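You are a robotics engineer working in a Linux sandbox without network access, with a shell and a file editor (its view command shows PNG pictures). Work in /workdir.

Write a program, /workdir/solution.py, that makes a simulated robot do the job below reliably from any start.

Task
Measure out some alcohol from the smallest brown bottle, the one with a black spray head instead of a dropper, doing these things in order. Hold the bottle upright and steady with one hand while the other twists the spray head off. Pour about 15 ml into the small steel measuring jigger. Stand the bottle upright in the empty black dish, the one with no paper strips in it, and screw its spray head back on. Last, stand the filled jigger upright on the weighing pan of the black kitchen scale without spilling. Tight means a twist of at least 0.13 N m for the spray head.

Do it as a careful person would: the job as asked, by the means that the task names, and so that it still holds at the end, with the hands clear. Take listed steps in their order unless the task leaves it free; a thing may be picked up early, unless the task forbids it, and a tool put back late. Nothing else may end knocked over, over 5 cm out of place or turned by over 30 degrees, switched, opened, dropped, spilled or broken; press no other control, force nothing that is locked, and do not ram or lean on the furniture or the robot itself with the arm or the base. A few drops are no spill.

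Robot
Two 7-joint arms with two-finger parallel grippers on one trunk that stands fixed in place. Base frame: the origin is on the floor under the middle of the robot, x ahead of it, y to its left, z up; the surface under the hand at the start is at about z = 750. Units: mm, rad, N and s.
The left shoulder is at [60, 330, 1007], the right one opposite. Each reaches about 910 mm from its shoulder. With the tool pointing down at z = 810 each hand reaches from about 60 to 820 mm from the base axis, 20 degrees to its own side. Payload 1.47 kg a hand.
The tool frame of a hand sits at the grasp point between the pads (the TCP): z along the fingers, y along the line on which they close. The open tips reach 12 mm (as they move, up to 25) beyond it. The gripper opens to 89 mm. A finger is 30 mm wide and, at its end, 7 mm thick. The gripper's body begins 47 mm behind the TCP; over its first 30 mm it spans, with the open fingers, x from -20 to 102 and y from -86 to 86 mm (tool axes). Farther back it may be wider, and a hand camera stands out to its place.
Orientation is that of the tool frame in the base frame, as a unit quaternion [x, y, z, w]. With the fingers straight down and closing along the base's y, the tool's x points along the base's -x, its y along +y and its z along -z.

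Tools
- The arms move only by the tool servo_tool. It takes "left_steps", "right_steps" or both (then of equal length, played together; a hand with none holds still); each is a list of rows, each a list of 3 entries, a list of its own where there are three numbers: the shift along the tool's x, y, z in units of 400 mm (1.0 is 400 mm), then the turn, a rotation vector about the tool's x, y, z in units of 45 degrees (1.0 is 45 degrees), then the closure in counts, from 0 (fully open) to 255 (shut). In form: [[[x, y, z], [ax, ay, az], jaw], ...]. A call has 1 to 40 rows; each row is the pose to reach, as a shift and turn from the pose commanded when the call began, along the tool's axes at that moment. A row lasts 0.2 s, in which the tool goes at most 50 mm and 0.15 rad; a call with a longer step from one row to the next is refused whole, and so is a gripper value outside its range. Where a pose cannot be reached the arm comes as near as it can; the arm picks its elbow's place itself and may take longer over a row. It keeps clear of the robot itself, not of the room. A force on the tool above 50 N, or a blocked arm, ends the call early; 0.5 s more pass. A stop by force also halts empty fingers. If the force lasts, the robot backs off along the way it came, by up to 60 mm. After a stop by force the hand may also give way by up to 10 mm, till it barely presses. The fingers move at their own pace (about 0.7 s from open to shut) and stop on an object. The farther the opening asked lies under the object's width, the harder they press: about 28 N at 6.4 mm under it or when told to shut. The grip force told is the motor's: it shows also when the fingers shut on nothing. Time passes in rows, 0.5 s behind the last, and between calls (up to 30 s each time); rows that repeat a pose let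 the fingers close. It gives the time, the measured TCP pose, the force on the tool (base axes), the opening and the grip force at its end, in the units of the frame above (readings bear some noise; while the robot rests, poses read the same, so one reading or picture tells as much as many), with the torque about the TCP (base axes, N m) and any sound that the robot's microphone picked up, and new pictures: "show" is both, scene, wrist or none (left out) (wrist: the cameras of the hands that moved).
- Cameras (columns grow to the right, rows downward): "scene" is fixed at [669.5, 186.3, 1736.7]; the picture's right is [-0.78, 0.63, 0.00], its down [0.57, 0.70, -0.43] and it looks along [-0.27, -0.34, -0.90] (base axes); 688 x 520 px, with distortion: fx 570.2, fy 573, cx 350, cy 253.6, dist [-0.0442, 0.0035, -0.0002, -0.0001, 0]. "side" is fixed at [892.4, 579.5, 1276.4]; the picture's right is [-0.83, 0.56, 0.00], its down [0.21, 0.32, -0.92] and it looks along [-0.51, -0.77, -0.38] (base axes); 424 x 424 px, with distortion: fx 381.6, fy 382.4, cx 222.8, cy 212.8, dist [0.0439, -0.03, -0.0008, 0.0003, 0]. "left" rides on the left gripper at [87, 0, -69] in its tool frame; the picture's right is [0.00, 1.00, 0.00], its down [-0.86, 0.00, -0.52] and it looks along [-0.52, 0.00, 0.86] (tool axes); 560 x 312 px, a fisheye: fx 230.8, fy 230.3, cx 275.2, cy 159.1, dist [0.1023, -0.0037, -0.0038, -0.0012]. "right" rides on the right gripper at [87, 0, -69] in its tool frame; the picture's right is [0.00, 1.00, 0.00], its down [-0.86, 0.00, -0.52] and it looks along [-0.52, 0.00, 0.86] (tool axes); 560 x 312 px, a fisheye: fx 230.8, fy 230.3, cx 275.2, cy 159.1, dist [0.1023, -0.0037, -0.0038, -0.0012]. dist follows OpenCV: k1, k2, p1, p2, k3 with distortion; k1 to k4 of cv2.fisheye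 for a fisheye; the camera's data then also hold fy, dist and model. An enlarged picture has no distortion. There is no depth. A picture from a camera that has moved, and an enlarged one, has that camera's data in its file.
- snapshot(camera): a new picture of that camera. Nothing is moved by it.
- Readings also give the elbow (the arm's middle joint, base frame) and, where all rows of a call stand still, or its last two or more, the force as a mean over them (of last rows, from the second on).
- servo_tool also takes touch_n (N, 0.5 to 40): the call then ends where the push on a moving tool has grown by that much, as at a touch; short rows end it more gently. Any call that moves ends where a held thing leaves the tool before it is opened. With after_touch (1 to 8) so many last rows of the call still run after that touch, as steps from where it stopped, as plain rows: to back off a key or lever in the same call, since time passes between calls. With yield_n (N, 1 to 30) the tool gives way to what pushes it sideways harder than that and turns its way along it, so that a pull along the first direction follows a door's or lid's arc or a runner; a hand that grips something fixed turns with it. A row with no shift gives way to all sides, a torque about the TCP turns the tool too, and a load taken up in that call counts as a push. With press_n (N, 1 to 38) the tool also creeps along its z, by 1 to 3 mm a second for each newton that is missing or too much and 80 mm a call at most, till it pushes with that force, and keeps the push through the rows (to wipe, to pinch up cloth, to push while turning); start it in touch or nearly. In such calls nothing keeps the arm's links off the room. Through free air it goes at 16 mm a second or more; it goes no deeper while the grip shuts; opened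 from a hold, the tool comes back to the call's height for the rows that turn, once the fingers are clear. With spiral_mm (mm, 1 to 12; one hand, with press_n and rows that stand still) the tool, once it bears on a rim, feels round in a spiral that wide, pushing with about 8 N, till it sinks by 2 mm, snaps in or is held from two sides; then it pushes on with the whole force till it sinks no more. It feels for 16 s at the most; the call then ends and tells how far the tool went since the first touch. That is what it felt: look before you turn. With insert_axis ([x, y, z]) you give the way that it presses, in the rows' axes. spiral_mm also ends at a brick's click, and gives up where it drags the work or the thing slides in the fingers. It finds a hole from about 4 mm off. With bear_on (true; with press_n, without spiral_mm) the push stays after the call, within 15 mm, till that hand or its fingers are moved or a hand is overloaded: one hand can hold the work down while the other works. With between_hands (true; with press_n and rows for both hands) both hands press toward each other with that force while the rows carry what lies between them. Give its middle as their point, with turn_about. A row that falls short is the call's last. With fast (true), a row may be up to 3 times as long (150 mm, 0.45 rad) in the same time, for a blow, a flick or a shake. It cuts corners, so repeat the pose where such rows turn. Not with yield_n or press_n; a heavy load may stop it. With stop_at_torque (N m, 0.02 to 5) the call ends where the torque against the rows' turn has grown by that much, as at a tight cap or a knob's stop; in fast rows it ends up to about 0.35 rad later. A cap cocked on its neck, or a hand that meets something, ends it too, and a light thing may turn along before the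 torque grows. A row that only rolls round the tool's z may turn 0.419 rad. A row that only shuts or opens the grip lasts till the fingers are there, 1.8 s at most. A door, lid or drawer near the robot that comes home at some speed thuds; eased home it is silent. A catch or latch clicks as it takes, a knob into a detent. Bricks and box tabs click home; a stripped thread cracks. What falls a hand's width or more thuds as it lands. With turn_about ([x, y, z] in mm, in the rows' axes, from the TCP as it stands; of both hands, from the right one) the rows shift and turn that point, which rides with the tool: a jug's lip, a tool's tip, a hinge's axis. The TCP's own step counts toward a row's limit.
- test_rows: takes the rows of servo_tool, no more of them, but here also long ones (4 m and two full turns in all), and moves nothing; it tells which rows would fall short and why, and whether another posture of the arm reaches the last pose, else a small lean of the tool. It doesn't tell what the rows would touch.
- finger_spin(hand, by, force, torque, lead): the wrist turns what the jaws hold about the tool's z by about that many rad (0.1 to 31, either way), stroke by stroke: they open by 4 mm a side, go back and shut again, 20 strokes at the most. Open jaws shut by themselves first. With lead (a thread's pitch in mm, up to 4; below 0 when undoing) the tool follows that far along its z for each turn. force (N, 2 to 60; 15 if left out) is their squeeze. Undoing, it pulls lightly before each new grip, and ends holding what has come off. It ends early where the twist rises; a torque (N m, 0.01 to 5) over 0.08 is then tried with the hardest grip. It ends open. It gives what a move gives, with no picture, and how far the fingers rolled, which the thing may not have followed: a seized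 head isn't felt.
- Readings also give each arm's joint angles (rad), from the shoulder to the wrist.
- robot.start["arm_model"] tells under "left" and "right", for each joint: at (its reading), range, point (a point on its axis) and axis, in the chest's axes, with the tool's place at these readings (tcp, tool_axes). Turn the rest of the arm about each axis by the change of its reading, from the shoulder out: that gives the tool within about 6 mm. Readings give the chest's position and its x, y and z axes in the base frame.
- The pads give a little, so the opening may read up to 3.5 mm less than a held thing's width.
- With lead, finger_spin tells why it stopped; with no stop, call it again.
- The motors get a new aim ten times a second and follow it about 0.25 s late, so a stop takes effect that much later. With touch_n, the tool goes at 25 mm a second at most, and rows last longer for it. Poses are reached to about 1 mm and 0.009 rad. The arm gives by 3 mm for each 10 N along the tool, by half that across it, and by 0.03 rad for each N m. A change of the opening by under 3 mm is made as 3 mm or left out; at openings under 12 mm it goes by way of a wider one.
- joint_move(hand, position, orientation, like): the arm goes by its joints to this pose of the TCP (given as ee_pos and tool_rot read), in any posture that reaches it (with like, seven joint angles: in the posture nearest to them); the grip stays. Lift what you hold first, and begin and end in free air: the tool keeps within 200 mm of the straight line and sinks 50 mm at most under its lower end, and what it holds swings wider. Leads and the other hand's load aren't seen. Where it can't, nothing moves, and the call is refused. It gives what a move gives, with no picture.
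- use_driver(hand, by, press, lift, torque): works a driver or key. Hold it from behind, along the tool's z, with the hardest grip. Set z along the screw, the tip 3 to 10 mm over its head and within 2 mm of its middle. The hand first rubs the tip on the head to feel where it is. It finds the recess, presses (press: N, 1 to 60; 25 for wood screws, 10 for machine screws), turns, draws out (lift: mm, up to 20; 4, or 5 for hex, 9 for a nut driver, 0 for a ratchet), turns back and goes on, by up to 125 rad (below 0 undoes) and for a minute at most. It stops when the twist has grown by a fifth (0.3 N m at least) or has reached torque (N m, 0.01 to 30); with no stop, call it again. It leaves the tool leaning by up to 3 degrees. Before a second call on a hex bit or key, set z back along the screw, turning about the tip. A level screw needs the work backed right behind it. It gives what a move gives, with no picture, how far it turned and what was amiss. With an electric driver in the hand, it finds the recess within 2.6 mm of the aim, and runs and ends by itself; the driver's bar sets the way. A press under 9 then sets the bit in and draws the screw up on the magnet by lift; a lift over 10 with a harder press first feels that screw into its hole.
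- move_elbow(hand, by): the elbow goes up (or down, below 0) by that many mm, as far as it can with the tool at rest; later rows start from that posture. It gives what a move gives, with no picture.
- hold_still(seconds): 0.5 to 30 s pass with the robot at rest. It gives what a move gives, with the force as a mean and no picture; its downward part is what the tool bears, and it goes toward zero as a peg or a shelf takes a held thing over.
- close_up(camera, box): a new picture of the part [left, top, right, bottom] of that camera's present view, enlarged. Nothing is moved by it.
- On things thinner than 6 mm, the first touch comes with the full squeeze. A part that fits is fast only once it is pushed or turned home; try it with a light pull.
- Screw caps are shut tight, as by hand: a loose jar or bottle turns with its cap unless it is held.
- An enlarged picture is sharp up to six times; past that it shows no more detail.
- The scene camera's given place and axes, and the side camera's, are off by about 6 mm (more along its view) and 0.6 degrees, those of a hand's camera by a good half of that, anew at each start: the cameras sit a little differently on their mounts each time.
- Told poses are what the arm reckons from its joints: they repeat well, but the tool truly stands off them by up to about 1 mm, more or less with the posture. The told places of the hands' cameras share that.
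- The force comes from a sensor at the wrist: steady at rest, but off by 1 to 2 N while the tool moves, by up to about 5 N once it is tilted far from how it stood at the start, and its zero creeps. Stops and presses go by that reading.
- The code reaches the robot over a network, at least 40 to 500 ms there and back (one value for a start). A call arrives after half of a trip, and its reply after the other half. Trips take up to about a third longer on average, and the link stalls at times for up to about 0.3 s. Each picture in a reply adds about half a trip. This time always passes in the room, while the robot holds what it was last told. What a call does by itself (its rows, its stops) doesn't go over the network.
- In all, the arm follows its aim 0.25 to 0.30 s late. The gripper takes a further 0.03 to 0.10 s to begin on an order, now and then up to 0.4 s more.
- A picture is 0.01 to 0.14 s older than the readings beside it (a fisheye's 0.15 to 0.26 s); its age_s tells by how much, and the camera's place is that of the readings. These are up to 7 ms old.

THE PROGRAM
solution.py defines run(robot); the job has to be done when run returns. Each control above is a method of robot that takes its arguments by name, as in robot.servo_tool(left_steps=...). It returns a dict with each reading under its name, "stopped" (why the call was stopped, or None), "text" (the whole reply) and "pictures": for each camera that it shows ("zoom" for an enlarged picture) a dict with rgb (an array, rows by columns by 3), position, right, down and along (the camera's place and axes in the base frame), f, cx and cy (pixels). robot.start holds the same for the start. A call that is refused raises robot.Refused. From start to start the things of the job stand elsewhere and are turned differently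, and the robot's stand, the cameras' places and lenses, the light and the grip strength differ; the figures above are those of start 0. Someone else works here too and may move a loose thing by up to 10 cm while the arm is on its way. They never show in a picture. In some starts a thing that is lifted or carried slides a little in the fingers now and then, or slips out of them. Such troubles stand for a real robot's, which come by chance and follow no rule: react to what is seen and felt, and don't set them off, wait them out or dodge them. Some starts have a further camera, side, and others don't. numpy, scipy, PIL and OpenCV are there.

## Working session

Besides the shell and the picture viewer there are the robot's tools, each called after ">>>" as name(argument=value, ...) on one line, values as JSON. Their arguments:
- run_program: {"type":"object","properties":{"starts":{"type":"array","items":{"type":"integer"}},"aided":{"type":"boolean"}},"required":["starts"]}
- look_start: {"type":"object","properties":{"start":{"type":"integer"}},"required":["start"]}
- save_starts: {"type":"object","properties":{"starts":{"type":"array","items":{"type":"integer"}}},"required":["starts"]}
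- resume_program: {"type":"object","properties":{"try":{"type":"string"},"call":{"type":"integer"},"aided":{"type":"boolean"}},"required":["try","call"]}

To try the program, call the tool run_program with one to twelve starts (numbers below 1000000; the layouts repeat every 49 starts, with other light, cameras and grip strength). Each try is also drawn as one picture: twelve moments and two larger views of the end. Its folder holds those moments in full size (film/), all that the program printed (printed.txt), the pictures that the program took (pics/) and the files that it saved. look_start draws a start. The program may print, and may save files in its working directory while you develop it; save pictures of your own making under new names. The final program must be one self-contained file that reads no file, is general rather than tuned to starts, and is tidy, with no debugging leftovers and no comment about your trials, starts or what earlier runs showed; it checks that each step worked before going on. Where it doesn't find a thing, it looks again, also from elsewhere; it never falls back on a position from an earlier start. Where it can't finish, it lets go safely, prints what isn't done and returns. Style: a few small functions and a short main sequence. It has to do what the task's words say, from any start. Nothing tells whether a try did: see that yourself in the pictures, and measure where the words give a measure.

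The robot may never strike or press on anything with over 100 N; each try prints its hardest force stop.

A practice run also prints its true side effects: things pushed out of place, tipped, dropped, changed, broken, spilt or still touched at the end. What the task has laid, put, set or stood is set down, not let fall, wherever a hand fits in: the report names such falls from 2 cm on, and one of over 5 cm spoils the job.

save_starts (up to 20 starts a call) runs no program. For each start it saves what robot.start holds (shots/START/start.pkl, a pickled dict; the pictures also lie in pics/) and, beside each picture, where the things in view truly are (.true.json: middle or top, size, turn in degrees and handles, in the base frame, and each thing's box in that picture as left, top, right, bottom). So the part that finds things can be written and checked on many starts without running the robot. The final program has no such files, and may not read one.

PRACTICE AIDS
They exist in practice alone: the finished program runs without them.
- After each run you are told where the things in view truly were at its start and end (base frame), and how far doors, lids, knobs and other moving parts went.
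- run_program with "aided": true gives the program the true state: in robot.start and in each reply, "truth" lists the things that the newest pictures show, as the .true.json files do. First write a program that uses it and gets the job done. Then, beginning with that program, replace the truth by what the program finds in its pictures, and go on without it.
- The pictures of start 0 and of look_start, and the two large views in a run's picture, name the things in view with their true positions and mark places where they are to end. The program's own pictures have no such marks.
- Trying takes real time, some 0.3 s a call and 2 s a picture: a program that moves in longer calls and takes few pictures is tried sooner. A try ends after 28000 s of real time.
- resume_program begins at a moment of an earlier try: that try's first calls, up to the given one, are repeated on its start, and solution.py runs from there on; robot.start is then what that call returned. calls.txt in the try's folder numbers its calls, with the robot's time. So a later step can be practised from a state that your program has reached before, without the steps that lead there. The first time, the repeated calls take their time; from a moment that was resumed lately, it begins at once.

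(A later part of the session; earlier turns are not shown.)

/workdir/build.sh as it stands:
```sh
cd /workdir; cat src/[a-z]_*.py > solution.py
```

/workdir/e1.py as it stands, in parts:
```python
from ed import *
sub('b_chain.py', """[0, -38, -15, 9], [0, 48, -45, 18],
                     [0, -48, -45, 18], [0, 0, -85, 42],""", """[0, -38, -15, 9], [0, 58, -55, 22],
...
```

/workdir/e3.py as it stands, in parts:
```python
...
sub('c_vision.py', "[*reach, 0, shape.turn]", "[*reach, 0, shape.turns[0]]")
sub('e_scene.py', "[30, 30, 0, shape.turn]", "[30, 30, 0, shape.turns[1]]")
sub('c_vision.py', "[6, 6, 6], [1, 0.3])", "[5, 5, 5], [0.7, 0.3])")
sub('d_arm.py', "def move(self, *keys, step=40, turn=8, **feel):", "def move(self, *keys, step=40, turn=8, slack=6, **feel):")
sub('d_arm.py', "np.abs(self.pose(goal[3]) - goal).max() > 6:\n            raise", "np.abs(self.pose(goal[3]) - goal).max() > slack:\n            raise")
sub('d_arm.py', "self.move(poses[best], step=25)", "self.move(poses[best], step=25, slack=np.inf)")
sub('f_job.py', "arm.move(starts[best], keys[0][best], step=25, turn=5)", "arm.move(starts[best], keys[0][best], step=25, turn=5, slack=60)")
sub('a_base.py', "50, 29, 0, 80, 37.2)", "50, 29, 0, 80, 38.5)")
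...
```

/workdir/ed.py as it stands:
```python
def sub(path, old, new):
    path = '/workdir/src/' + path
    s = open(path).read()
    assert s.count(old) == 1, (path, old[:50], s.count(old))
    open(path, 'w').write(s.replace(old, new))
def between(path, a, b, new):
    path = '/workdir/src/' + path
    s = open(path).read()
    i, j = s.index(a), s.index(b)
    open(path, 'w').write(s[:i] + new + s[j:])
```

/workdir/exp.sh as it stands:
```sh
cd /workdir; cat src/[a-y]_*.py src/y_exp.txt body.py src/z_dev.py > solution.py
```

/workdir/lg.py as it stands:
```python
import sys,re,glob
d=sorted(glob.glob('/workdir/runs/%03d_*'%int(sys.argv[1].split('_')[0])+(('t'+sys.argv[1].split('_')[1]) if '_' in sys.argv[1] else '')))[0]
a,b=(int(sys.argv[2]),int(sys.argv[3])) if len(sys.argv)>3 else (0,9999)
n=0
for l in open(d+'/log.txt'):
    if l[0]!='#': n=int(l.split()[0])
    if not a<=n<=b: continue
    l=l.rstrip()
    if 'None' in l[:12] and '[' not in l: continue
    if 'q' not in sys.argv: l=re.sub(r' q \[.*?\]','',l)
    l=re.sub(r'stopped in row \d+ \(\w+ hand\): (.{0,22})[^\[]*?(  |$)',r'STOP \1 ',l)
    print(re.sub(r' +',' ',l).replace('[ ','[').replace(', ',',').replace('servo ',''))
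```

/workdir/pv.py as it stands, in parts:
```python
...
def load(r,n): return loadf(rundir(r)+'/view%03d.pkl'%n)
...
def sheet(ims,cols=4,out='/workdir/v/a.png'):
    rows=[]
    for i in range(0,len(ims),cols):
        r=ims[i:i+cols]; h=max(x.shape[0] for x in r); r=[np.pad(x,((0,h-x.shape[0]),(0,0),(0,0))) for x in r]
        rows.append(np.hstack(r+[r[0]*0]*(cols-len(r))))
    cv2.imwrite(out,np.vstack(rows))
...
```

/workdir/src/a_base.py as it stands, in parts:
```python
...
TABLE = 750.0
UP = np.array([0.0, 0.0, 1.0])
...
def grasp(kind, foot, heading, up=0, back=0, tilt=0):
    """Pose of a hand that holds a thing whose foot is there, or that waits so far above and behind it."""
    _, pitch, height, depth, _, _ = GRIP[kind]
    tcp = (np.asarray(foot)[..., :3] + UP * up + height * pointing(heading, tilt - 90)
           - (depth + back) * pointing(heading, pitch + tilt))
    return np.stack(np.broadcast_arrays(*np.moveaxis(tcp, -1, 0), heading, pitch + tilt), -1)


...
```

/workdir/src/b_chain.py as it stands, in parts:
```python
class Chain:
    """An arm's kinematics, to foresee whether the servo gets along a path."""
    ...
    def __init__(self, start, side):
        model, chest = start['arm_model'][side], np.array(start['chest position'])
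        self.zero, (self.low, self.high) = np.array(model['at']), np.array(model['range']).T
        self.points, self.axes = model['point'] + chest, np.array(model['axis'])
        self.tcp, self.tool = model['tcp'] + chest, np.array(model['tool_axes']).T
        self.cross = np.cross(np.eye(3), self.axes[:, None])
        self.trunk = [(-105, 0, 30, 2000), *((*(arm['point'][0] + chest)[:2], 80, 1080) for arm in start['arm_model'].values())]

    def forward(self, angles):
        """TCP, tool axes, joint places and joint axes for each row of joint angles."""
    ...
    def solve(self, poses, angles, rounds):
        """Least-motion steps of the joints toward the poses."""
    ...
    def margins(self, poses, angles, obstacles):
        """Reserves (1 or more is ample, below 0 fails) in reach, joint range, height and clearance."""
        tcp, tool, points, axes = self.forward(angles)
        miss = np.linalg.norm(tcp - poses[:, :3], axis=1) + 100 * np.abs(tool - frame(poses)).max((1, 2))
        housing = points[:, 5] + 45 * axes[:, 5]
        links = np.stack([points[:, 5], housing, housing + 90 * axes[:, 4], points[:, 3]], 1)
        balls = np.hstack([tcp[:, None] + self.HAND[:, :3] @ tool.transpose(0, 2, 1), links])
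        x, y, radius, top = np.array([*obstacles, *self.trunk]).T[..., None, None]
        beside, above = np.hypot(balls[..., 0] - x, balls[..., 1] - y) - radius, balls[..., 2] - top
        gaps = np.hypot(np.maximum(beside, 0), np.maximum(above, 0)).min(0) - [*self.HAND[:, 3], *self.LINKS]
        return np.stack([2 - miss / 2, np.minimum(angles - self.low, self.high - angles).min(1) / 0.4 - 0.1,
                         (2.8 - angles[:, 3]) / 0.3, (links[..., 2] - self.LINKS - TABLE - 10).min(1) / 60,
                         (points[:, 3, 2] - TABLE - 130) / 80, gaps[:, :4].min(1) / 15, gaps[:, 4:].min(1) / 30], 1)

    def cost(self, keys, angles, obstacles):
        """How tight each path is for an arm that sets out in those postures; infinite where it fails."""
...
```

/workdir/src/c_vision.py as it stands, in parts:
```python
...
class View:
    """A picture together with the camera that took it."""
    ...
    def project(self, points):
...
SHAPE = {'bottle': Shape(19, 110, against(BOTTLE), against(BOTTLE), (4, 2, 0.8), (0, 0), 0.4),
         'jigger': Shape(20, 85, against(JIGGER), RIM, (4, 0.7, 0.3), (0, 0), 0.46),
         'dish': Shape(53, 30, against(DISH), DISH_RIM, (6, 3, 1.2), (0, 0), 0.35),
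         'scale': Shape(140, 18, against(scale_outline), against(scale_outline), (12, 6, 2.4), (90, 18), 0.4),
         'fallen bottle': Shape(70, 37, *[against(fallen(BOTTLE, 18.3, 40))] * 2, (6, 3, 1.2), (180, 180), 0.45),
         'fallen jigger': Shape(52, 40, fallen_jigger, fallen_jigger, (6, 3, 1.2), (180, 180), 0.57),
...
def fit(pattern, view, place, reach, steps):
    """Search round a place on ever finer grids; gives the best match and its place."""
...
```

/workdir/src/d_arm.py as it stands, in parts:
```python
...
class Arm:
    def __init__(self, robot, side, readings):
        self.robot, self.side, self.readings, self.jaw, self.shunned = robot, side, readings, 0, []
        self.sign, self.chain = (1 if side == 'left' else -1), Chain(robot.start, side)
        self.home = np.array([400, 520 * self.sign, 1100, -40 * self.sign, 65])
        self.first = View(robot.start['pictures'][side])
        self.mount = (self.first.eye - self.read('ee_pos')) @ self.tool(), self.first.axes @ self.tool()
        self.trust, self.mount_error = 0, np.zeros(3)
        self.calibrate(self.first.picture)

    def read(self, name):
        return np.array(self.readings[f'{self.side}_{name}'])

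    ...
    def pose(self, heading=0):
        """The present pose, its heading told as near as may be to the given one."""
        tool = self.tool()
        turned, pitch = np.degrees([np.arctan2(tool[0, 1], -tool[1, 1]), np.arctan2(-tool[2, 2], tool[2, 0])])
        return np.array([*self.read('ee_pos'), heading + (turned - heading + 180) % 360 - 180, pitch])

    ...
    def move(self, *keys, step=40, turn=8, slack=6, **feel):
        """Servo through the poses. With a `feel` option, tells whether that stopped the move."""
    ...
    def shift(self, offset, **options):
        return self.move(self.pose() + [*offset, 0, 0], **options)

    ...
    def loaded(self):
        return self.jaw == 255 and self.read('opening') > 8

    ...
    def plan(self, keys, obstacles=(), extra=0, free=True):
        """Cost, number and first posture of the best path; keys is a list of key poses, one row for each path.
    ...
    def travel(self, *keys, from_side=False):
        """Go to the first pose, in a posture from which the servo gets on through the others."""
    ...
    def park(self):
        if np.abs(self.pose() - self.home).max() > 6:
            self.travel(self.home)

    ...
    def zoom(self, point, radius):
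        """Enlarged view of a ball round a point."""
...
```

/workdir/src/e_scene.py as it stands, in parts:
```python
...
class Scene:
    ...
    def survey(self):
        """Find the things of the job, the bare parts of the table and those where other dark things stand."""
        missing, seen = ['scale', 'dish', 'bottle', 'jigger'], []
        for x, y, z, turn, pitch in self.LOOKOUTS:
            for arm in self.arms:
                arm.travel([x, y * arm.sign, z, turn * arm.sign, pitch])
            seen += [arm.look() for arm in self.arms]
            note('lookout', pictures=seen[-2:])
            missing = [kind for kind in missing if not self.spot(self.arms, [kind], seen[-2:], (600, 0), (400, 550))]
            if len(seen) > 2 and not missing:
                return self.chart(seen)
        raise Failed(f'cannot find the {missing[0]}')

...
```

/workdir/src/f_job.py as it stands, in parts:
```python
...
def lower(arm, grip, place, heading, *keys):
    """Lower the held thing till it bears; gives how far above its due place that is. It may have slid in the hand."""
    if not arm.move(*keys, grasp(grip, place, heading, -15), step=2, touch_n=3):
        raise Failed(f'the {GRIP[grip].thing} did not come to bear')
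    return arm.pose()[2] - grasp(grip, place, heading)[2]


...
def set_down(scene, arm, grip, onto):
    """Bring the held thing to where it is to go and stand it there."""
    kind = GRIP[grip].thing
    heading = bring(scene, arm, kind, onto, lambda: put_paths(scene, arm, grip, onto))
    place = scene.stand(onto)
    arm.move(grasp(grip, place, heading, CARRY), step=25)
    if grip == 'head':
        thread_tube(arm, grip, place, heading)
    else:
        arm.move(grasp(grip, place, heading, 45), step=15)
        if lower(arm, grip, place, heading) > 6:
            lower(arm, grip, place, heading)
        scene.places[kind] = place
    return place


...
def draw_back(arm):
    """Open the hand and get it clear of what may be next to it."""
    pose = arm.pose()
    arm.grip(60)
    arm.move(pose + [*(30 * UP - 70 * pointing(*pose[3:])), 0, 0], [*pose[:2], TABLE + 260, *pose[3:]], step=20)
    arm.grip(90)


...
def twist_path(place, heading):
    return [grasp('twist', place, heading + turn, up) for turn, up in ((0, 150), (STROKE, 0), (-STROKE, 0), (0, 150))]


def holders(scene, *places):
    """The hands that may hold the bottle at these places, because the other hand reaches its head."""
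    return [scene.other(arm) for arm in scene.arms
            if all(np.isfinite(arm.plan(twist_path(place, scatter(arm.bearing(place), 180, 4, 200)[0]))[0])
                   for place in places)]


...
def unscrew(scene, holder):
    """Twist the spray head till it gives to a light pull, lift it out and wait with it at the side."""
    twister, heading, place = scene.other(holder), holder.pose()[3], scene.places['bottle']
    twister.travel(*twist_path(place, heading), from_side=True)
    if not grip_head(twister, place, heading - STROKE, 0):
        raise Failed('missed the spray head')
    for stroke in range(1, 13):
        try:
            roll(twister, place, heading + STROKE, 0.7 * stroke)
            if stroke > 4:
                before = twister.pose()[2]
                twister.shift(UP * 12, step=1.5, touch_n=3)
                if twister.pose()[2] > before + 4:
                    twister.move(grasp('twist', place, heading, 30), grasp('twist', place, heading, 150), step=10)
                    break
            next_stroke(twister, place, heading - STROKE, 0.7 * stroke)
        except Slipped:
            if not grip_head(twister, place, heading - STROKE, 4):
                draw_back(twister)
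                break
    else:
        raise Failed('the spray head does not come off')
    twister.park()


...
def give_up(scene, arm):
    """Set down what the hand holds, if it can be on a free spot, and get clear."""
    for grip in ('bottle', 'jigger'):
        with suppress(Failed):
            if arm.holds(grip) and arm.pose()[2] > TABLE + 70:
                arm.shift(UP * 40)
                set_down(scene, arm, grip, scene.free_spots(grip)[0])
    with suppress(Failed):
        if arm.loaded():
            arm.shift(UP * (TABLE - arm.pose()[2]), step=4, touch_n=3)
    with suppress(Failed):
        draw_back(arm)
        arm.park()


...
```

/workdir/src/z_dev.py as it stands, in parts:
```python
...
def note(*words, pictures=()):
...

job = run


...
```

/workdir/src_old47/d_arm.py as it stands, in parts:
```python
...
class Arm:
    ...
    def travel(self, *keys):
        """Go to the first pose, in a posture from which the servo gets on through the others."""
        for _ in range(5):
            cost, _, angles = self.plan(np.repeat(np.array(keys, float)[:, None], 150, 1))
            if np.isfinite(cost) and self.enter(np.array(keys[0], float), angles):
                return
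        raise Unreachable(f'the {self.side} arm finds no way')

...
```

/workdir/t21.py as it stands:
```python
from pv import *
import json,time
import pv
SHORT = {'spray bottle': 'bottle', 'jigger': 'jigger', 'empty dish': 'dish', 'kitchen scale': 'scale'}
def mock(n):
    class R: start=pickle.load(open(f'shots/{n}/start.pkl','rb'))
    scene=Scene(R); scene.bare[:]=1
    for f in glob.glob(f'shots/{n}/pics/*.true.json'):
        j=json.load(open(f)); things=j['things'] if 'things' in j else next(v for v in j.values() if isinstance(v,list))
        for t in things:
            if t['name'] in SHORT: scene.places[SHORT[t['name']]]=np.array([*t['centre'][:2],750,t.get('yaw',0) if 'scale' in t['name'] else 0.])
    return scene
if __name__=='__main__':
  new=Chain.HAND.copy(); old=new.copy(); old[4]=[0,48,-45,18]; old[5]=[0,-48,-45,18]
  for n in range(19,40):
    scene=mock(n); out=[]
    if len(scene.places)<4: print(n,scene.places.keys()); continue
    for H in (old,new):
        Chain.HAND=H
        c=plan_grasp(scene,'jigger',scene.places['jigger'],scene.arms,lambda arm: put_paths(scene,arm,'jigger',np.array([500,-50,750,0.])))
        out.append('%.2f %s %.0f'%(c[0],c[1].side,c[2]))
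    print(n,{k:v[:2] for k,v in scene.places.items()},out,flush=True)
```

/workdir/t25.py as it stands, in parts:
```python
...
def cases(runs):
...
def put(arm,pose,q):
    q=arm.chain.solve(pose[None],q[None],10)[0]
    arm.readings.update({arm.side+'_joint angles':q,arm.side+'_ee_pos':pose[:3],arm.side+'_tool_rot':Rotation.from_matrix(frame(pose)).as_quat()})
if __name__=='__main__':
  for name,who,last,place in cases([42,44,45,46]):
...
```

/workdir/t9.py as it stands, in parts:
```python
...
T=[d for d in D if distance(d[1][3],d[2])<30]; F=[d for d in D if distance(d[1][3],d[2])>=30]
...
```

```bash
cd /workdir; cat > t28.py <<'E'
from t21 import *
s=mock(39); st=pickle.load(open('shots/39/start.pkl','rb')); v=View(st['pictures']['scene'])
ims=[]
for f,states in (('06_163s',[([614.8,-17.8,795.2,-61.8,15.1],[-0.7,1.6,1.2,2.1,-0.2,-0.4,-1.5]),([620.9,-28.3,843.4,-97.1,89.9],[-0.1,0.9,0.9,1.4,-0.7,1.2,2.6])]),
                 ('10_334s',[([313.3,-152.5,796.9,-119.9,14.9],[-0.5,1.6,1.2,2.2,-0.3,0.4,-1.6]),None])):
    im=cv2.imread(f'runs/046_start39/film/{f}.png')[:,55:585]; im=cv2.resize(im,(int(688*1.3),int(520*1.3)))
    for a,x in zip(s.arms,states):
        if x is None: continue
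        q=a.chain.solve(np.array([x[0]],float),np.array([x[1]]),20)
        tcp,tool,p,ax=a.chain.forward(q); h=p[0,5]+45*ax[0,5]
        for pt,r,col in ((p[0,5],55,(0,255,0)),(h,52,(0,0,255)),(h+90*ax[0,4],45,(255,0,0)),(p[0,3],80,(0,160,0))):
            row,c=v.project(pt); cv2.circle(im,(int(c*1.3),int(row*1.3)),int(1.3*r*570/((pt-v.eye)@v.axes[2])),col,1)
    ims.append(im)
sheet(ims,2)
E
python t28.py
```

```text
(no output)
```

View /workdir/v/a.png

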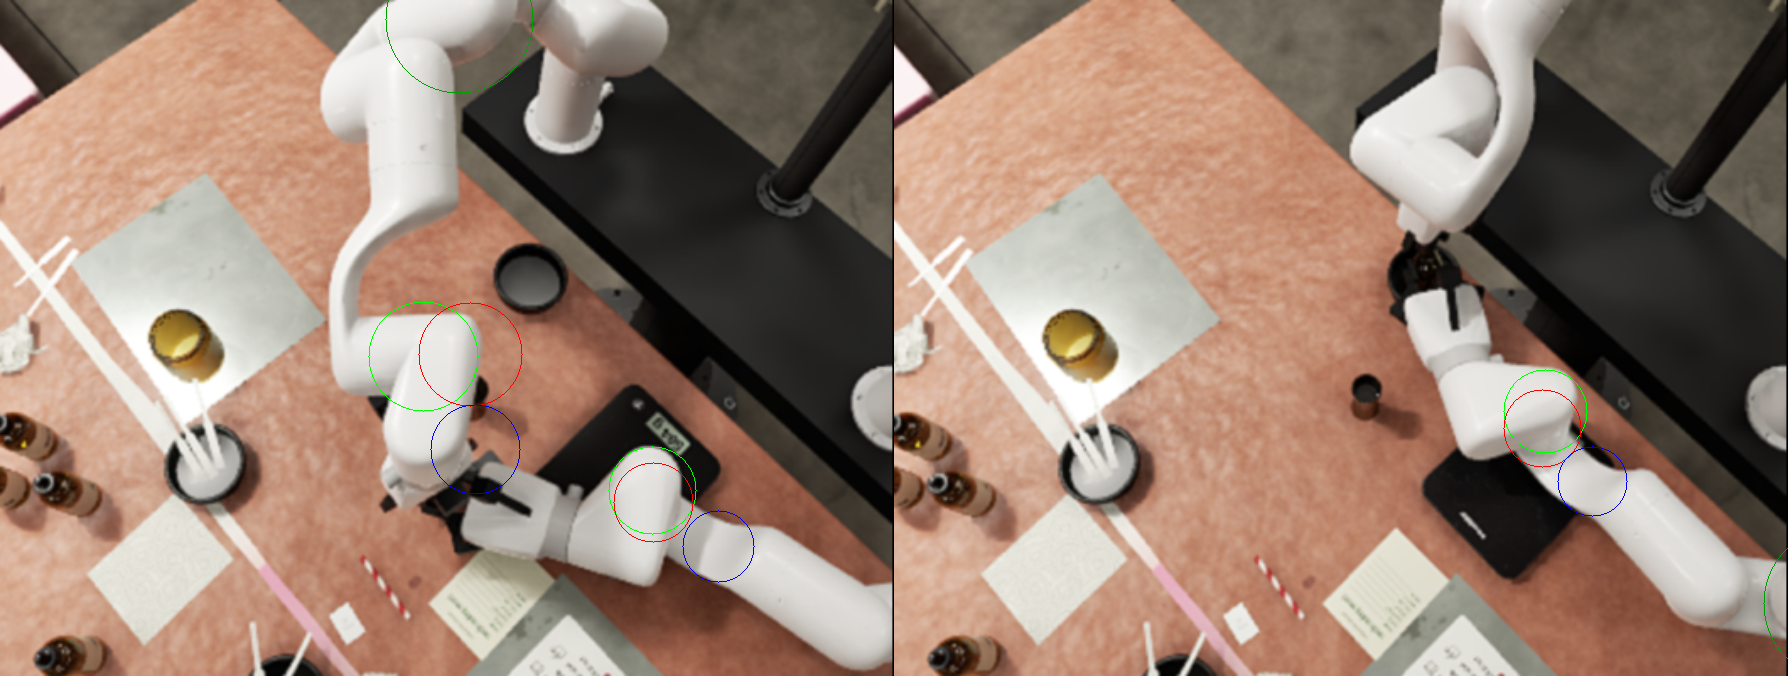

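```bash
cd /workdir; cp src_old47/d_arm.py src/d_arm.py; python - <<'E'
from ed import *
sub('b_chain.py',"""        housing = points[:, 5] + 45 * axes[:, 5]
        links = np.stack([points[:, 5], housing, housing + 90 * axes[:, 4], points[:, 3]], 1)
""","""        housing = points[:, 5] + 48 * self.sign * axes[:, 5]
        links = np.stack([points[:, 5], housing, housing + 90 * self.sign * axes[:, 4], points[:, 3]], 1)
""")
sub('b_chain.py',"""        self.cross = np.cross(np.eye(3), self.axes[:, None])
""","""        self.cross, self.sign = np.cross(np.eye(3), self.axes[:, None]), 1 if side == 'left' else -1
""")
sub('d_arm.py',"""        self.sign, self.chain = (1 if side == 'left' else -1), Chain(robot.start, side)
        self.home = np.array([400, 520 * self.sign, 1100, -40 * self.sign, 65])
""","""        self.chain = Chain(robot.start, side)
        self.home = self.mirrored([400, 520, 1100, -40, 65])
""")
sub('d_arm.py',"""    def read(self, name):""","""    def mirrored(self, pose):
        \"\"\"This arm's counterpart to a pose of the left one.\"\"\"
        return np.array(pose, float) * [1, self.chain.sign, 1, self.chain.sign, 1]

    def read(self, name):""")
sub('e_scene.py',"""        for x, y, z, turn, pitch in self.LOOKOUTS:
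            for arm in self.arms:
                arm.travel([x, y * arm.sign, z, turn * arm.sign, pitch])
""","""        for pose in self.LOOKOUTS:
            for arm in self.arms:
                arm.travel(arm.mirrored(pose))
""")
E
grep -n "\.sign" src/*.py | grep -v np.sign
cat > t26.py <<'E'
from t25 import *
def study(T,place,h):
    keys=twist_path(place,h); out=[]
    for f in (0,0.35,0.5,0.7):
        side=keys[0]+f*(T.home-keys[0])*[1,1,1,0,0]
        ks=[np.broadcast_to(key, (400, 5)).astype(float) for key in (side,*keys)]
        c,b,q=T.plan(ks)
        own=T.chain.cost(np.array(ks)[:,b:b+1],q[None],())[0]
        out.append('%.2f/%.2f%s'%(c,own,'F' if q[5]<0 else ' '))
    return '  '.join(out)
if __name__=='__main__':
  for name,who,last,place in cases([45,46]):
    s=mock(int(name.split('start')[1])%49); H,T=s.arms if who=='l' else s.arms[::-1]
    put(H,*last[who][:2]); put(T,*last[T.side[0]][:2])
    h=H.pose()[3]; print(name,who,place[:2].round(),'%.0f'%h,study(T,place,h),flush=True)
E
python t26.py | cut -c1-170
```

```text
src/b_chain.py:14:        self.cross, self.sign = np.cross(np.eye(3), self.axes[:, None]), 1 if side == 'left' else -1
src/b_chain.py:45:        housing = points[:, 5] + 48 * self.sign * axes[:, 5]
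src/b_chain.py:46:        links = np.stack([points[:, 5], housing, housing + 90 * self.sign * axes[:, 4], points[:, 3]], 1)
src/d_arm.py:15:        return np.array(pose, float) * [1, self.chain.sign, 1, self.chain.sign, 1]
045_start19 l [ 254. -189.] -130 0.97/0.16F  1.22/0.40F  1.44/0.60F  1.58/0.86F
045_start21 r [275.  38.] 123 0.42/0.30   0.39/0.30   0.40/0.31   0.45/0.36 
045_start22 l [367.  -7.] 9 0.12/0.00   0.06/0.00   0.05/0.00   0.03/0.00 
045_start23 r [ 501. -123.] 77 0.23/0.00   0.12/0.00   0.10/0.00   0.08/0.00 
045_start24 l [ 446. -266.] -23 0.06/0.00   0.05/0.00   0.04/0.00   0.04/0.00 
045_start25 l [ 363. -300.] -105 0.50/0.29   0.47/0.29   0.46/0.30   0.46/0.30 
045_start26 l [ 341. -398.] -94 0.67/0.07F  0.69/0.50   0.69/0.50   0.69/0.50 
045_start27 l [ 344. -201.] -98 0.62/0.51   0.57/0.47   0.58/0.49   0.57/0.49 
045_start28 l [ 370. -303.] -85 0.46/0.21   0.46/0.21   0.45/0.21   0.45/0.22 
045_start29 l [ 350. -127.] -101 0.23/0.06   0.18/0.06   0.17/0.06   0.16/0.06 
046_start24 l [ 448. -265.] -79 0.09/0.00   0.08/0.00   0.08/0.00   0.07/0.00 
046_start30 l [ 458. -266.] -75 0.09/0.00   0.08/0.00   0.08/0.00   0.07/0.00 
046_start31 l [ 385. -198.] -86 0.24/0.06   0.20/0.07   0.19/0.07   0.17/0.07 
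046_start32 l [ 450. -236.] -24 0.07/0.00   0.05/0.00   0.05/0.00   0.05/0.00 
046_start33 l [ 254. -135.] -152 0.84/0.74   0.87/0.76   0.91/0.78   0.92/0.74 
046_start34 l [ 421. -219.] -81 0.12/0.02   0.10/0.02   0.10/0.02   0.10/0.02 
046_start35 l [ 340. -313.] -35 0.75/0.06F  0.75/0.65   0.75/0.64   0.75/0.65 
046_start36 l [ 318. -275.] -103 0.84/0.13F  0.94/0.27F  0.98/0.30F  2.94/2.64 
046_start37 l [295.  20.] -142 0.16/0.02   0.10/0.01   0.11/0.01   0.19/0.05 
046_start38 l [ 236. -113.] -116 0.83/0.66   0.83/0.71   0.81/0.71   0.80/0.70 
046_start39 l [ 307. -162.] -120 0.77/0.59   0.73/0.61   0.71/0.59   0.71/0.60 
```

```bash
cd /workdir; python - <<'E'
from ed import *
s=open('src/f_job.py').read().replace("twister.travel(*twist_path(place, heading), from_side=True)","come_over(twister, place, heading)")
open('src/f_job.py','w').write(s)
sub('f_job.py',"""def holders(scene""",'''def come_over(twister, place, heading):
    """Bring the hand over the bottle. It takes its posture off to the side, so as not to swing into the other arm."""
    keys = twist_path(place, heading)
    twister.travel([*(keys[0][:3] + twister.home[:3]) / 2, *keys[0][3:]], *keys)
    twister.move(keys[0], step=25)


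def holders(scene''')
sub('d_arm.py',"[:, None], 150, 1))","[:, None], 400, 1))")
sub('f_job.py',"""    with suppress(Failed):
        if arm.loaded():
            arm.shift(UP * (TABLE - arm.pose()[2]), step=4, touch_n=3)
    with suppress(Failed):
        draw_back(arm)
        arm.park()
""","""    with suppress(Failed):
        if arm.pose()[2] > TABLE + 200:
            arm.park()
        if arm.loaded():
            arm.shift(UP * (TABLE - arm.pose()[2]), step=4, touch_n=3)
    with suppress(Failed):
        if arm.pose()[2] < TABLE + 200:
            draw_back(arm)
        arm.park()
""")
E
sh exp.sh
```

```text
(no output)
```

>>> resume_program(try="046_start39", call=141, aided=true)

```text
start 39: the program ran to its end; ended at 415 s after 40 calls; force stops 0; side effects: none; picture: runs/051_start39/film.png
truly, at the start (base frame, mm): spray bottle middle [775.0, -144.0, 790.0], turned -50.0 degrees; jigger middle [803.0, -36.0, 793.0], turned 153.0 degrees; empty dish middle [310.0, -160.0, 765.0], turned 78.0 degrees; kitchen scale pan top [438.0, 130.0, 768.0], turned -90.0 degrees; kitchen scale tare button middle [334.0, 75.0, 769.0], slid to -0.0 (shut 0.0, open 2.0); kitchen scale middle [420.0, 130.0, 759.0], turned -90.0 degrees
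truly, at the end (base frame, mm): spray bottle middle [306.0, -164.0, 795.0], turned -44.0 degrees; jigger middle [500.0, -83.0, 793.0], turned 142.0 degrees; empty dish middle [310.0, -160.0, 765.0], turned 78.0 degrees; kitchen scale pan top [438.0, 130.0, 768.0], turned -90.0 degrees; spray button middle [306.0, -164.0, 859.0], slid to -0.0 (shut 0.0, open 4.0); spray head middle [306.0, -164.0, 806.0], turned 18.0 degrees; kitchen scale tare button middle [334.0, 75.0, 769.0], slid to -0.0 (shut 0.0, open 2.0); kitchen scale middle [420.0, 130.0, 759.0], turned -90.0 degrees; metal sheet middle [679.0, -488.0, 751.0], turned -93.0 degrees
truly, parts that move: kitchen scale tare button slides from 0 (shut) to 2 (open) mm: -0 at the start, -0 to -0 on the way, -0 at the end; spray button slides from 0 (shut) to 4 (open) mm: -0 at the start, -0 to -0 on the way, -0 at the end
```

>>> resume_program(try="046_start33", call=145, aided=true)

```text
start 33: the program ran to its end; ended at 345 s after 40 calls; force stops 0; side effects: none; picture: runs/052_start33/film.png
truly, at the start (base frame, mm): spray bottle middle [725.0, -194.0, 790.0], turned -50.0 degrees; jigger middle [701.0, 66.0, 793.0], turned 67.0 degrees; empty dish middle [251.0, -135.0, 765.0], turned 86.0 degrees; kitchen scale pan top [388.0, 80.0, 768.0], turned -90.0 degrees; kitchen scale middle [370.0, 80.0, 759.0], turned -90.0 degrees; kitchen scale tare button middle [284.0, 25.0, 769.0], slid to -0.0 (shut 0.0, open 2.0); record card middle [598.0, 64.0, 751.0], turned -88.0 degrees; paper straw middle [611.0, 229.0, 756.0], turned 177.0 degrees; instruction card middle [635.0, 213.0, 752.0], turned -90.0 degrees; scent menu middle [640.0, 220.0, 751.0], turned -91.0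 degrees
truly, at the end (base frame, mm): spray bottle middle [252.0, -136.0, 795.0], turned -126.0 degrees; jigger middle [540.0, -90.0, 793.0], turned 14.0 degrees; empty dish middle [251.0, -135.0, 765.0], turned 86.0 degrees; kitchen scale pan top [388.0, 80.0, 768.0], turned -90.0 degrees; spray button middle [252.0, -136.0, 859.0], slid to -0.0 (shut 0.0, open 4.0); spray head middle [252.0, -136.0, 806.0], turned -65.0 degrees; kitchen scale tare button middle [284.0, 25.0, 769.0], slid to -0.0 (shut 0.0, open 2.0); kitchen scale middle [370.0, 80.0, 759.0], turned -90.0 degrees; record card middle [598.0, 64.0, 751.0], turned -88.0 degrees; metal sheet middle [629.0, -538.0, 751.0], turned -93.0 degrees; candle jar middle [689.0, -451.0, 798.0], turned -20.0 degrees
truly, parts that move: kitchen scale tare button slides from 0 (shut) to 2 (open) mm: -0 at the start, -0 to -0 on the way, -0 at the end; spray button slides from 0 (shut) to 4 (open) mm: -0 at the start, -0 to -0 on the way, -0 at the end
```

>>> resume_program(try="046_start38", call=145, aided=true)

```text
start 38: the program ran to its end; ended at 521 s after 92 calls; force stops 0; side effects: none; picture: runs/053_start38/film.png
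truly, at the start (base frame, mm): spray bottle middle [725.0, -144.0, 790.0], turned -50.0 degrees; jigger middle [711.0, 126.0, 793.0], turned 25.0 degrees; empty dish middle [238.0, -113.0, 765.0], turned 178.0 degrees; kitchen scale pan top [388.0, 130.0, 768.0], turned -90.0 degrees; kitchen scale middle [370.0, 130.0, 759.0], turned -90.0 degrees; kitchen scale tare button middle [284.0, 75.0, 769.0], slid to -0.0 (shut 0.0, open 2.0); record card middle [598.0, 114.0, 751.0], turned -88.0 degrees; paper straw middle [611.0, 279.0, 756.0], turned 177.0 degrees; instruction card middle [635.0, 263.0, 752.0], turned -90.0 degrees
truly, at the end (base frame, mm): spray bottle middle [236.0, -114.0, 795.0], turned -42.0 degrees; jigger middle [510.0, -59.0, 793.0], turned 43.0 degrees; empty dish middle [238.0, -113.0, 765.0], turned 178.0 degrees; kitchen scale pan top [388.0, 130.0, 768.0], turned -90.0 degrees; spray button middle [236.0, -114.0, 859.0], slid to -0.0 (shut 0.0, open 4.0); spray head middle [236.0, -114.0, 806.0], turned 58.0 degrees; kitchen scale tare button middle [284.0, 75.0, 769.0], slid to -0.0 (shut 0.0, open 2.0); kitchen scale middle [370.0, 130.0, 759.0], turned -90.0 degrees; metal sheet middle [629.0, -488.0, 751.0], turned -93.0 degrees; candle jar middle [689.0, -401.0, 798.0], turned -20.0 degrees; record card middle [598.0, 114.0, 751.0], turned -88.0 degrees
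truly, parts that move: kitchen scale tare button slides from 0 (shut) to 2 (open) mm: -0 at the start, -0 to -0 on the way, -0 at the end; spray button slides from 0 (shut) to 4 (open) mm: -0 at the start, -0 to -0 on the way, -0 at the end
```

```bash
cd /workdir; for r in 51 52 53; do python lg.py $r 0 12 q | cut -c1-200;  python lg.py $r 0 999 q | grep "#" | tail -3; echo; done
```

```text
1 305.1 l [313.1 -152.8 796.8 -119.9 14.9] F [0. 0.2 -1.4] Tz 0.0 w 53.6 q [-0.5 1.6 1.2 2.2 -0.3 0.4 -1.6] stops so far bottle[307,-164,755,0,-43]
2 306.4 l [313. -152.8 796.9 -119.9 15.4] F [0. 0. -1.6] Tz 0.0 w 53.6 q [-0.5 1.6 1.2 2.2 -0.3 0.4 -1.6] stops so far
3 308.3 l [313. -152.7 796.9 -119.9 15.4] F [-0.2 0.2 -1.5] Tz 0.02 w 36.3 q [-0.5 1.6 1.2 2.2 -0.3 0.4 -1.6] stops so far bottle[306,-164,755,0,-43]
# neck bottle 0.88 [307.2 -162.5 755. 0. ] [309.2 -159.4 755. 0. ] | true [306,-164,755,0,-43] v1
5 313.6 r joint [353.8 -341.6 1048.7 -119.8 89.9] F [0.1 0. -0.3] Tz 0.0 w 21.7 q [-0.8 -0.8 0.5 2.4 0.4 1.5 1.6] stops so far head[353,-343,967,0,-16]
6 316.4 r [306.5 -161.9 998.6 -119.7 89.9] F [0.1 -0.4 -0.2] Tz 0.0 w 21.7 q [-0.6 -1. 0.8 2.4 0.7 1.6 2. ] stops so far head[307,-163,916,0,-16]
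7 318.6 r [307.5 -162.3 960.4 -85.1 90.2] F [0.1 -0.4 -0.5] Tz 0.0 w 21.7 q [-0.4 -0.9 0.8 2.5 0.6 1.4 1.5] stops so far head[308,-164,878,0,19]
8 325.6 r [307.6 -163.1 901.7 -85.2 90.3] F [0.3 -0.4 -0.3] Tz 0.0 w 21.7 q [-0.4 -0.9 0.9 2.7 0.7 1.2 1.5] stops so far head[308,-164,819,0,19]
9 331.4 r [307.1 -162.3 859.2 -84.6 89.8] F [0.1 0. 0. ] Tz -0.01 w 21.7 q [-0.5 -0.8 1.1 2.7 0.8 1.1 1.4] STOP the force on the tool head[308,-164,777,0,19]
10 337.7 r [305.5 -162.7 850.7 -84.6 89.8] F [1.7 -0.3 -0.3] Tz 0.0 w 21.7 q [-0.5 -0.8 1.1 2.7 0.8 1. 1.4] STOP it sank and bears agai head[306,-164,768,0,19]
11 342.5 r [305.5 -162.9 850.2 -155.2 90. ] F [2. -1.9 -1.1] Tz 0.01 w 21.7 q [-0.6 -1. 1.2 2.7 1. 1.2 2.5] stops so far head[306,-164,768,0,-51]
# turned 70.26 False
12 344.1 r [305.6 -163.3 850.1 -155.2 90.1] F [-0.4 -0.6 -0.1] Tz 0.01 w 31.6 q [-0.6 -1. 1.2 2.7 1. 1.2 2.5] stops so far
# turned 362.22 True
# fine bottle 0.43 [306.4 -162.2 755. 0. ] | true [306,-164,755,0,-44] v2
# in dish True | true [310,-160,750,0,78]

1 252.1 l [259.3 -131.8 796.8 -152.6 14.9] F [1.5 1.6 0.7] Tz 0.07 w 54.0 q [1. 0.9 -0.4 1.7 1.3 1.8 -2.7]
2 253.2 l [259.3 -131.8 796.8 -152.6 14.9] F [1.5 1.5 0.5] Tz 0.07 w 54.0 q [1. 0.9 -0.4 1.7 1.3 1.8 -2.7]
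3 254.5 l [259.3 -131.8 796.8 -152.6 14.9] F [1.5 1.5 0.8] Tz 0.06 w 37.2 q [1. 0.9 -0.4 1.7 1.3 1.8 -2.7]
# neck bottle 0.52 [253.8 -134.8 755. 0. ] [252.6 -135.4 755. 0. ] | true [252,-136,755,0,-125] v1
5 257.7 r joint [326.7 -327.9 1048.5 -152.5 90.1] F [-0.3 0.1 0.1] Tz 0.01 w 21.7 q [1.8 -1.5 -0.7 2.3 -0.8 2.2 -2.4] head[325,-329,966,0,-99]
6 260.4 r [252.2 -134.9 999.2 -152.5 89.8] F [0. -0.4 -0.3] Tz -0.01 w 21.7 q [2.1 -1.3 -0.8 2.5 -0.8 1.7 -2. ] head[251,-136,916,1,-99]
7 262.3 r [252.7 -135.8 959.3 -117.5 90.2] F [-0.2 -0.2 -0.1] Tz 0.02 w 21.7 q [2.2 -1.4 -0.9 2.6 -0.9 1.8 -2.5] head[252,-137,877,0,-64]
8 269.0 r [252.4 -135.1 900.5 -117.6 90.3] F [0.2 -0.3 0.1] Tz 0.01 w 21.7 q [2.1 -1.5 -1. 2.7 -1.1 1.7 -2.5] head[252,-137,818,0,-65]
9 274.3 r [252.6 -135.9 859.6 -117.1 89.7] F [-0.2 -0.4 0.7] Tz 0.01 w 21.7 q [2.1 -1.5 -1.2 2.7 -1.2 1.7 -2.5] STOP the force on the tool head[252,-137,777,1,-64]
10 279.1 r [253. -134.4 851.1 -117.2 89.9] F [-0.4 -0.3 0.2] Tz 0.0 w 21.7 q [2.1 -1.5 -1.2 2.7 -1.2 1.6 -2.5] STOP it sank and bears agai head[252,-136,768,0,-64]
11 283.6 r [252.8 -135.1 850.4 172.4 89.9] F [2.1 -2.5 -0.1] Tz 0.03 w 21.7 q [2. -1.3 -1.2 2.8 -1.1 1.5 -1.3] bottle[251,-135,755,0,-125] head[251,-135,768,0,-135]
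# turned 70.13 False
12 284.8 r [253.3 -134. 850.4 172.4 89.9] F [-0.1 -0.3 0.3] Tz 0.0 w 31.5 q [2. -1.3 -1.2 2.8 -1.1 1.4 -1.3] bottle[252,-136,755,0,-125] head[252,-136,768,0,-135]
# turned 362.30 True
# fine bottle 0.48 [253. -135. 755. 0.] | true [252,-136,755,0,-126] v2
# in dish True | true [251,-135,750,0,86]

1 276.9 l [240.3 -106.1 796.7 -115.9 14.8] F [-0.1 0.1 0.7] Tz 0.04 w 54.5 q [-1.3 -0.9 2.1 2.4 2.2 1.9 -2.6]
2 278.1 l [240.3 -106.1 796.8 -115.9 15. ] F [-0.2 0.1 0.2] Tz 0.05 w 54.5 q [-1.3 -0.9 2.1 2.5 2.2 1.9 -2.6]
3 279.7 l [240.2 -106.1 797.2 -116. 15.1] F [-0.3 0. 0.3] Tz 0.05 w 36.0 q [-1.3 -0.9 2.1 2.5 2.2 1.9 -2.6]
# neck bottle 0.66 [236.1 -113.5 755. 0. ] [236.9 -113.1 755. 0. ] | true [236,-114,755,0,-41] v1
5 283.7 r joint [365.7 -374.4 1070.4 -52.1 80.1] F [0. 0.8 0.1] Tz 0.01 w 0.0 q [-1. -0.9 0.6 2.3 0.4 1.5 0.3] stopped (right hand): the held thing left the tool; the commanded pose heard stopped (rig
6 290.7 r joint [317.9 -316.7 1048.6 -115.8 90.2] F [-0.2 -0.2 0.2] Tz 0.0 w 0.0 q [-1. -0.4 0.8 2.1 -2.9 -1.4 -1.5] head[401,-374,749,95,79]
7 293.5 r [236.5 -113.4 996.8 -115.9 89.9] F [-0.1 0.1 0.2] Tz 0.01 w 0.0 q [-0.8 -0.8 1.1 2.2 -2.5 -1.4 -1.1]
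8 295.1 r [236.6 -113.6 996.9 -115.9 89.9] F [0. 0. 0.1] Tz 0.01 w 40.0 q [-0.8 -0.8 1.1 2.2 -2.5 -1.4 -1.1]
9 297.8 r [235.8 -113.4 888.2 -80.9 90. ] F [0.2 0. 0.1] Tz 0.01 w 40.0 q [-0.8 -0.5 1.4 2.4 -2.5 -1. -1.6]
10 300.9 r [236.4 -114.1 851.1 -80.9 89.9] F [-0.3 0.2 0.6] Tz 0.01 w 40.0 q [-0.9 -0.5 1.5 2.4 -2.5 -0.9 -1.6]
11 302.5 r [236.4 -114.1 851.2 -81. 90. ] F [-0.8 0.3 0.6] Tz 0.05 w 18.0 q [-0.9 -0.5 1.5 2.4 -2.5 -0.9 -1.6]
12 303.9 r [236.3 -114.1 851.2 -81. 89.8] F [-0.6 0.2 0.4] Tz 0.01 w 45.2 q [-0.9 -0.5 1.5 2.4 -2.5 -0.9 -1.6]
# turned 362.41 True
# fine bottle 0.42 [235.7 -113.5 755. 0. ] | true [236,-114,755,0,-42] v11
# in dish True | true [238,-113,750,0,178]
```

```bash
cd /workdir; python - <<'E'
from ed import *
sub('f_job.py',"""        arm.move(grasp(grip, place, heading, 45), step=15)
        if lower(arm, grip, place, heading) > 6:
            lower(arm, grip, place, heading)
""","""        arm.move(grasp(grip, place, heading, 45), step=15)
        probe(scene, arm, onto)
        if lower(arm, grip, place, heading) > 6:
            lower(arm, grip, place, heading)
        probe(scene, arm, onto)
""")
sub('z_dev.py',"job = run\n","""def probe(scene, arm, onto):
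    if isinstance(onto, str):
        shape, place = SHAPE[onto], scene.places[onto]
        view = arm.zoom(place[:3] + UP * shape.height / 2, shape.radius + 55)
        score, seen = fit(shape.fine, view, place, [30, 30, 0, shape.turns[1]], shape.steps[1:])
        note('probe', onto, score, seen, place, pictures=[view])


job = run
""")
E
sh build.sh
```

```text
(no output)
```

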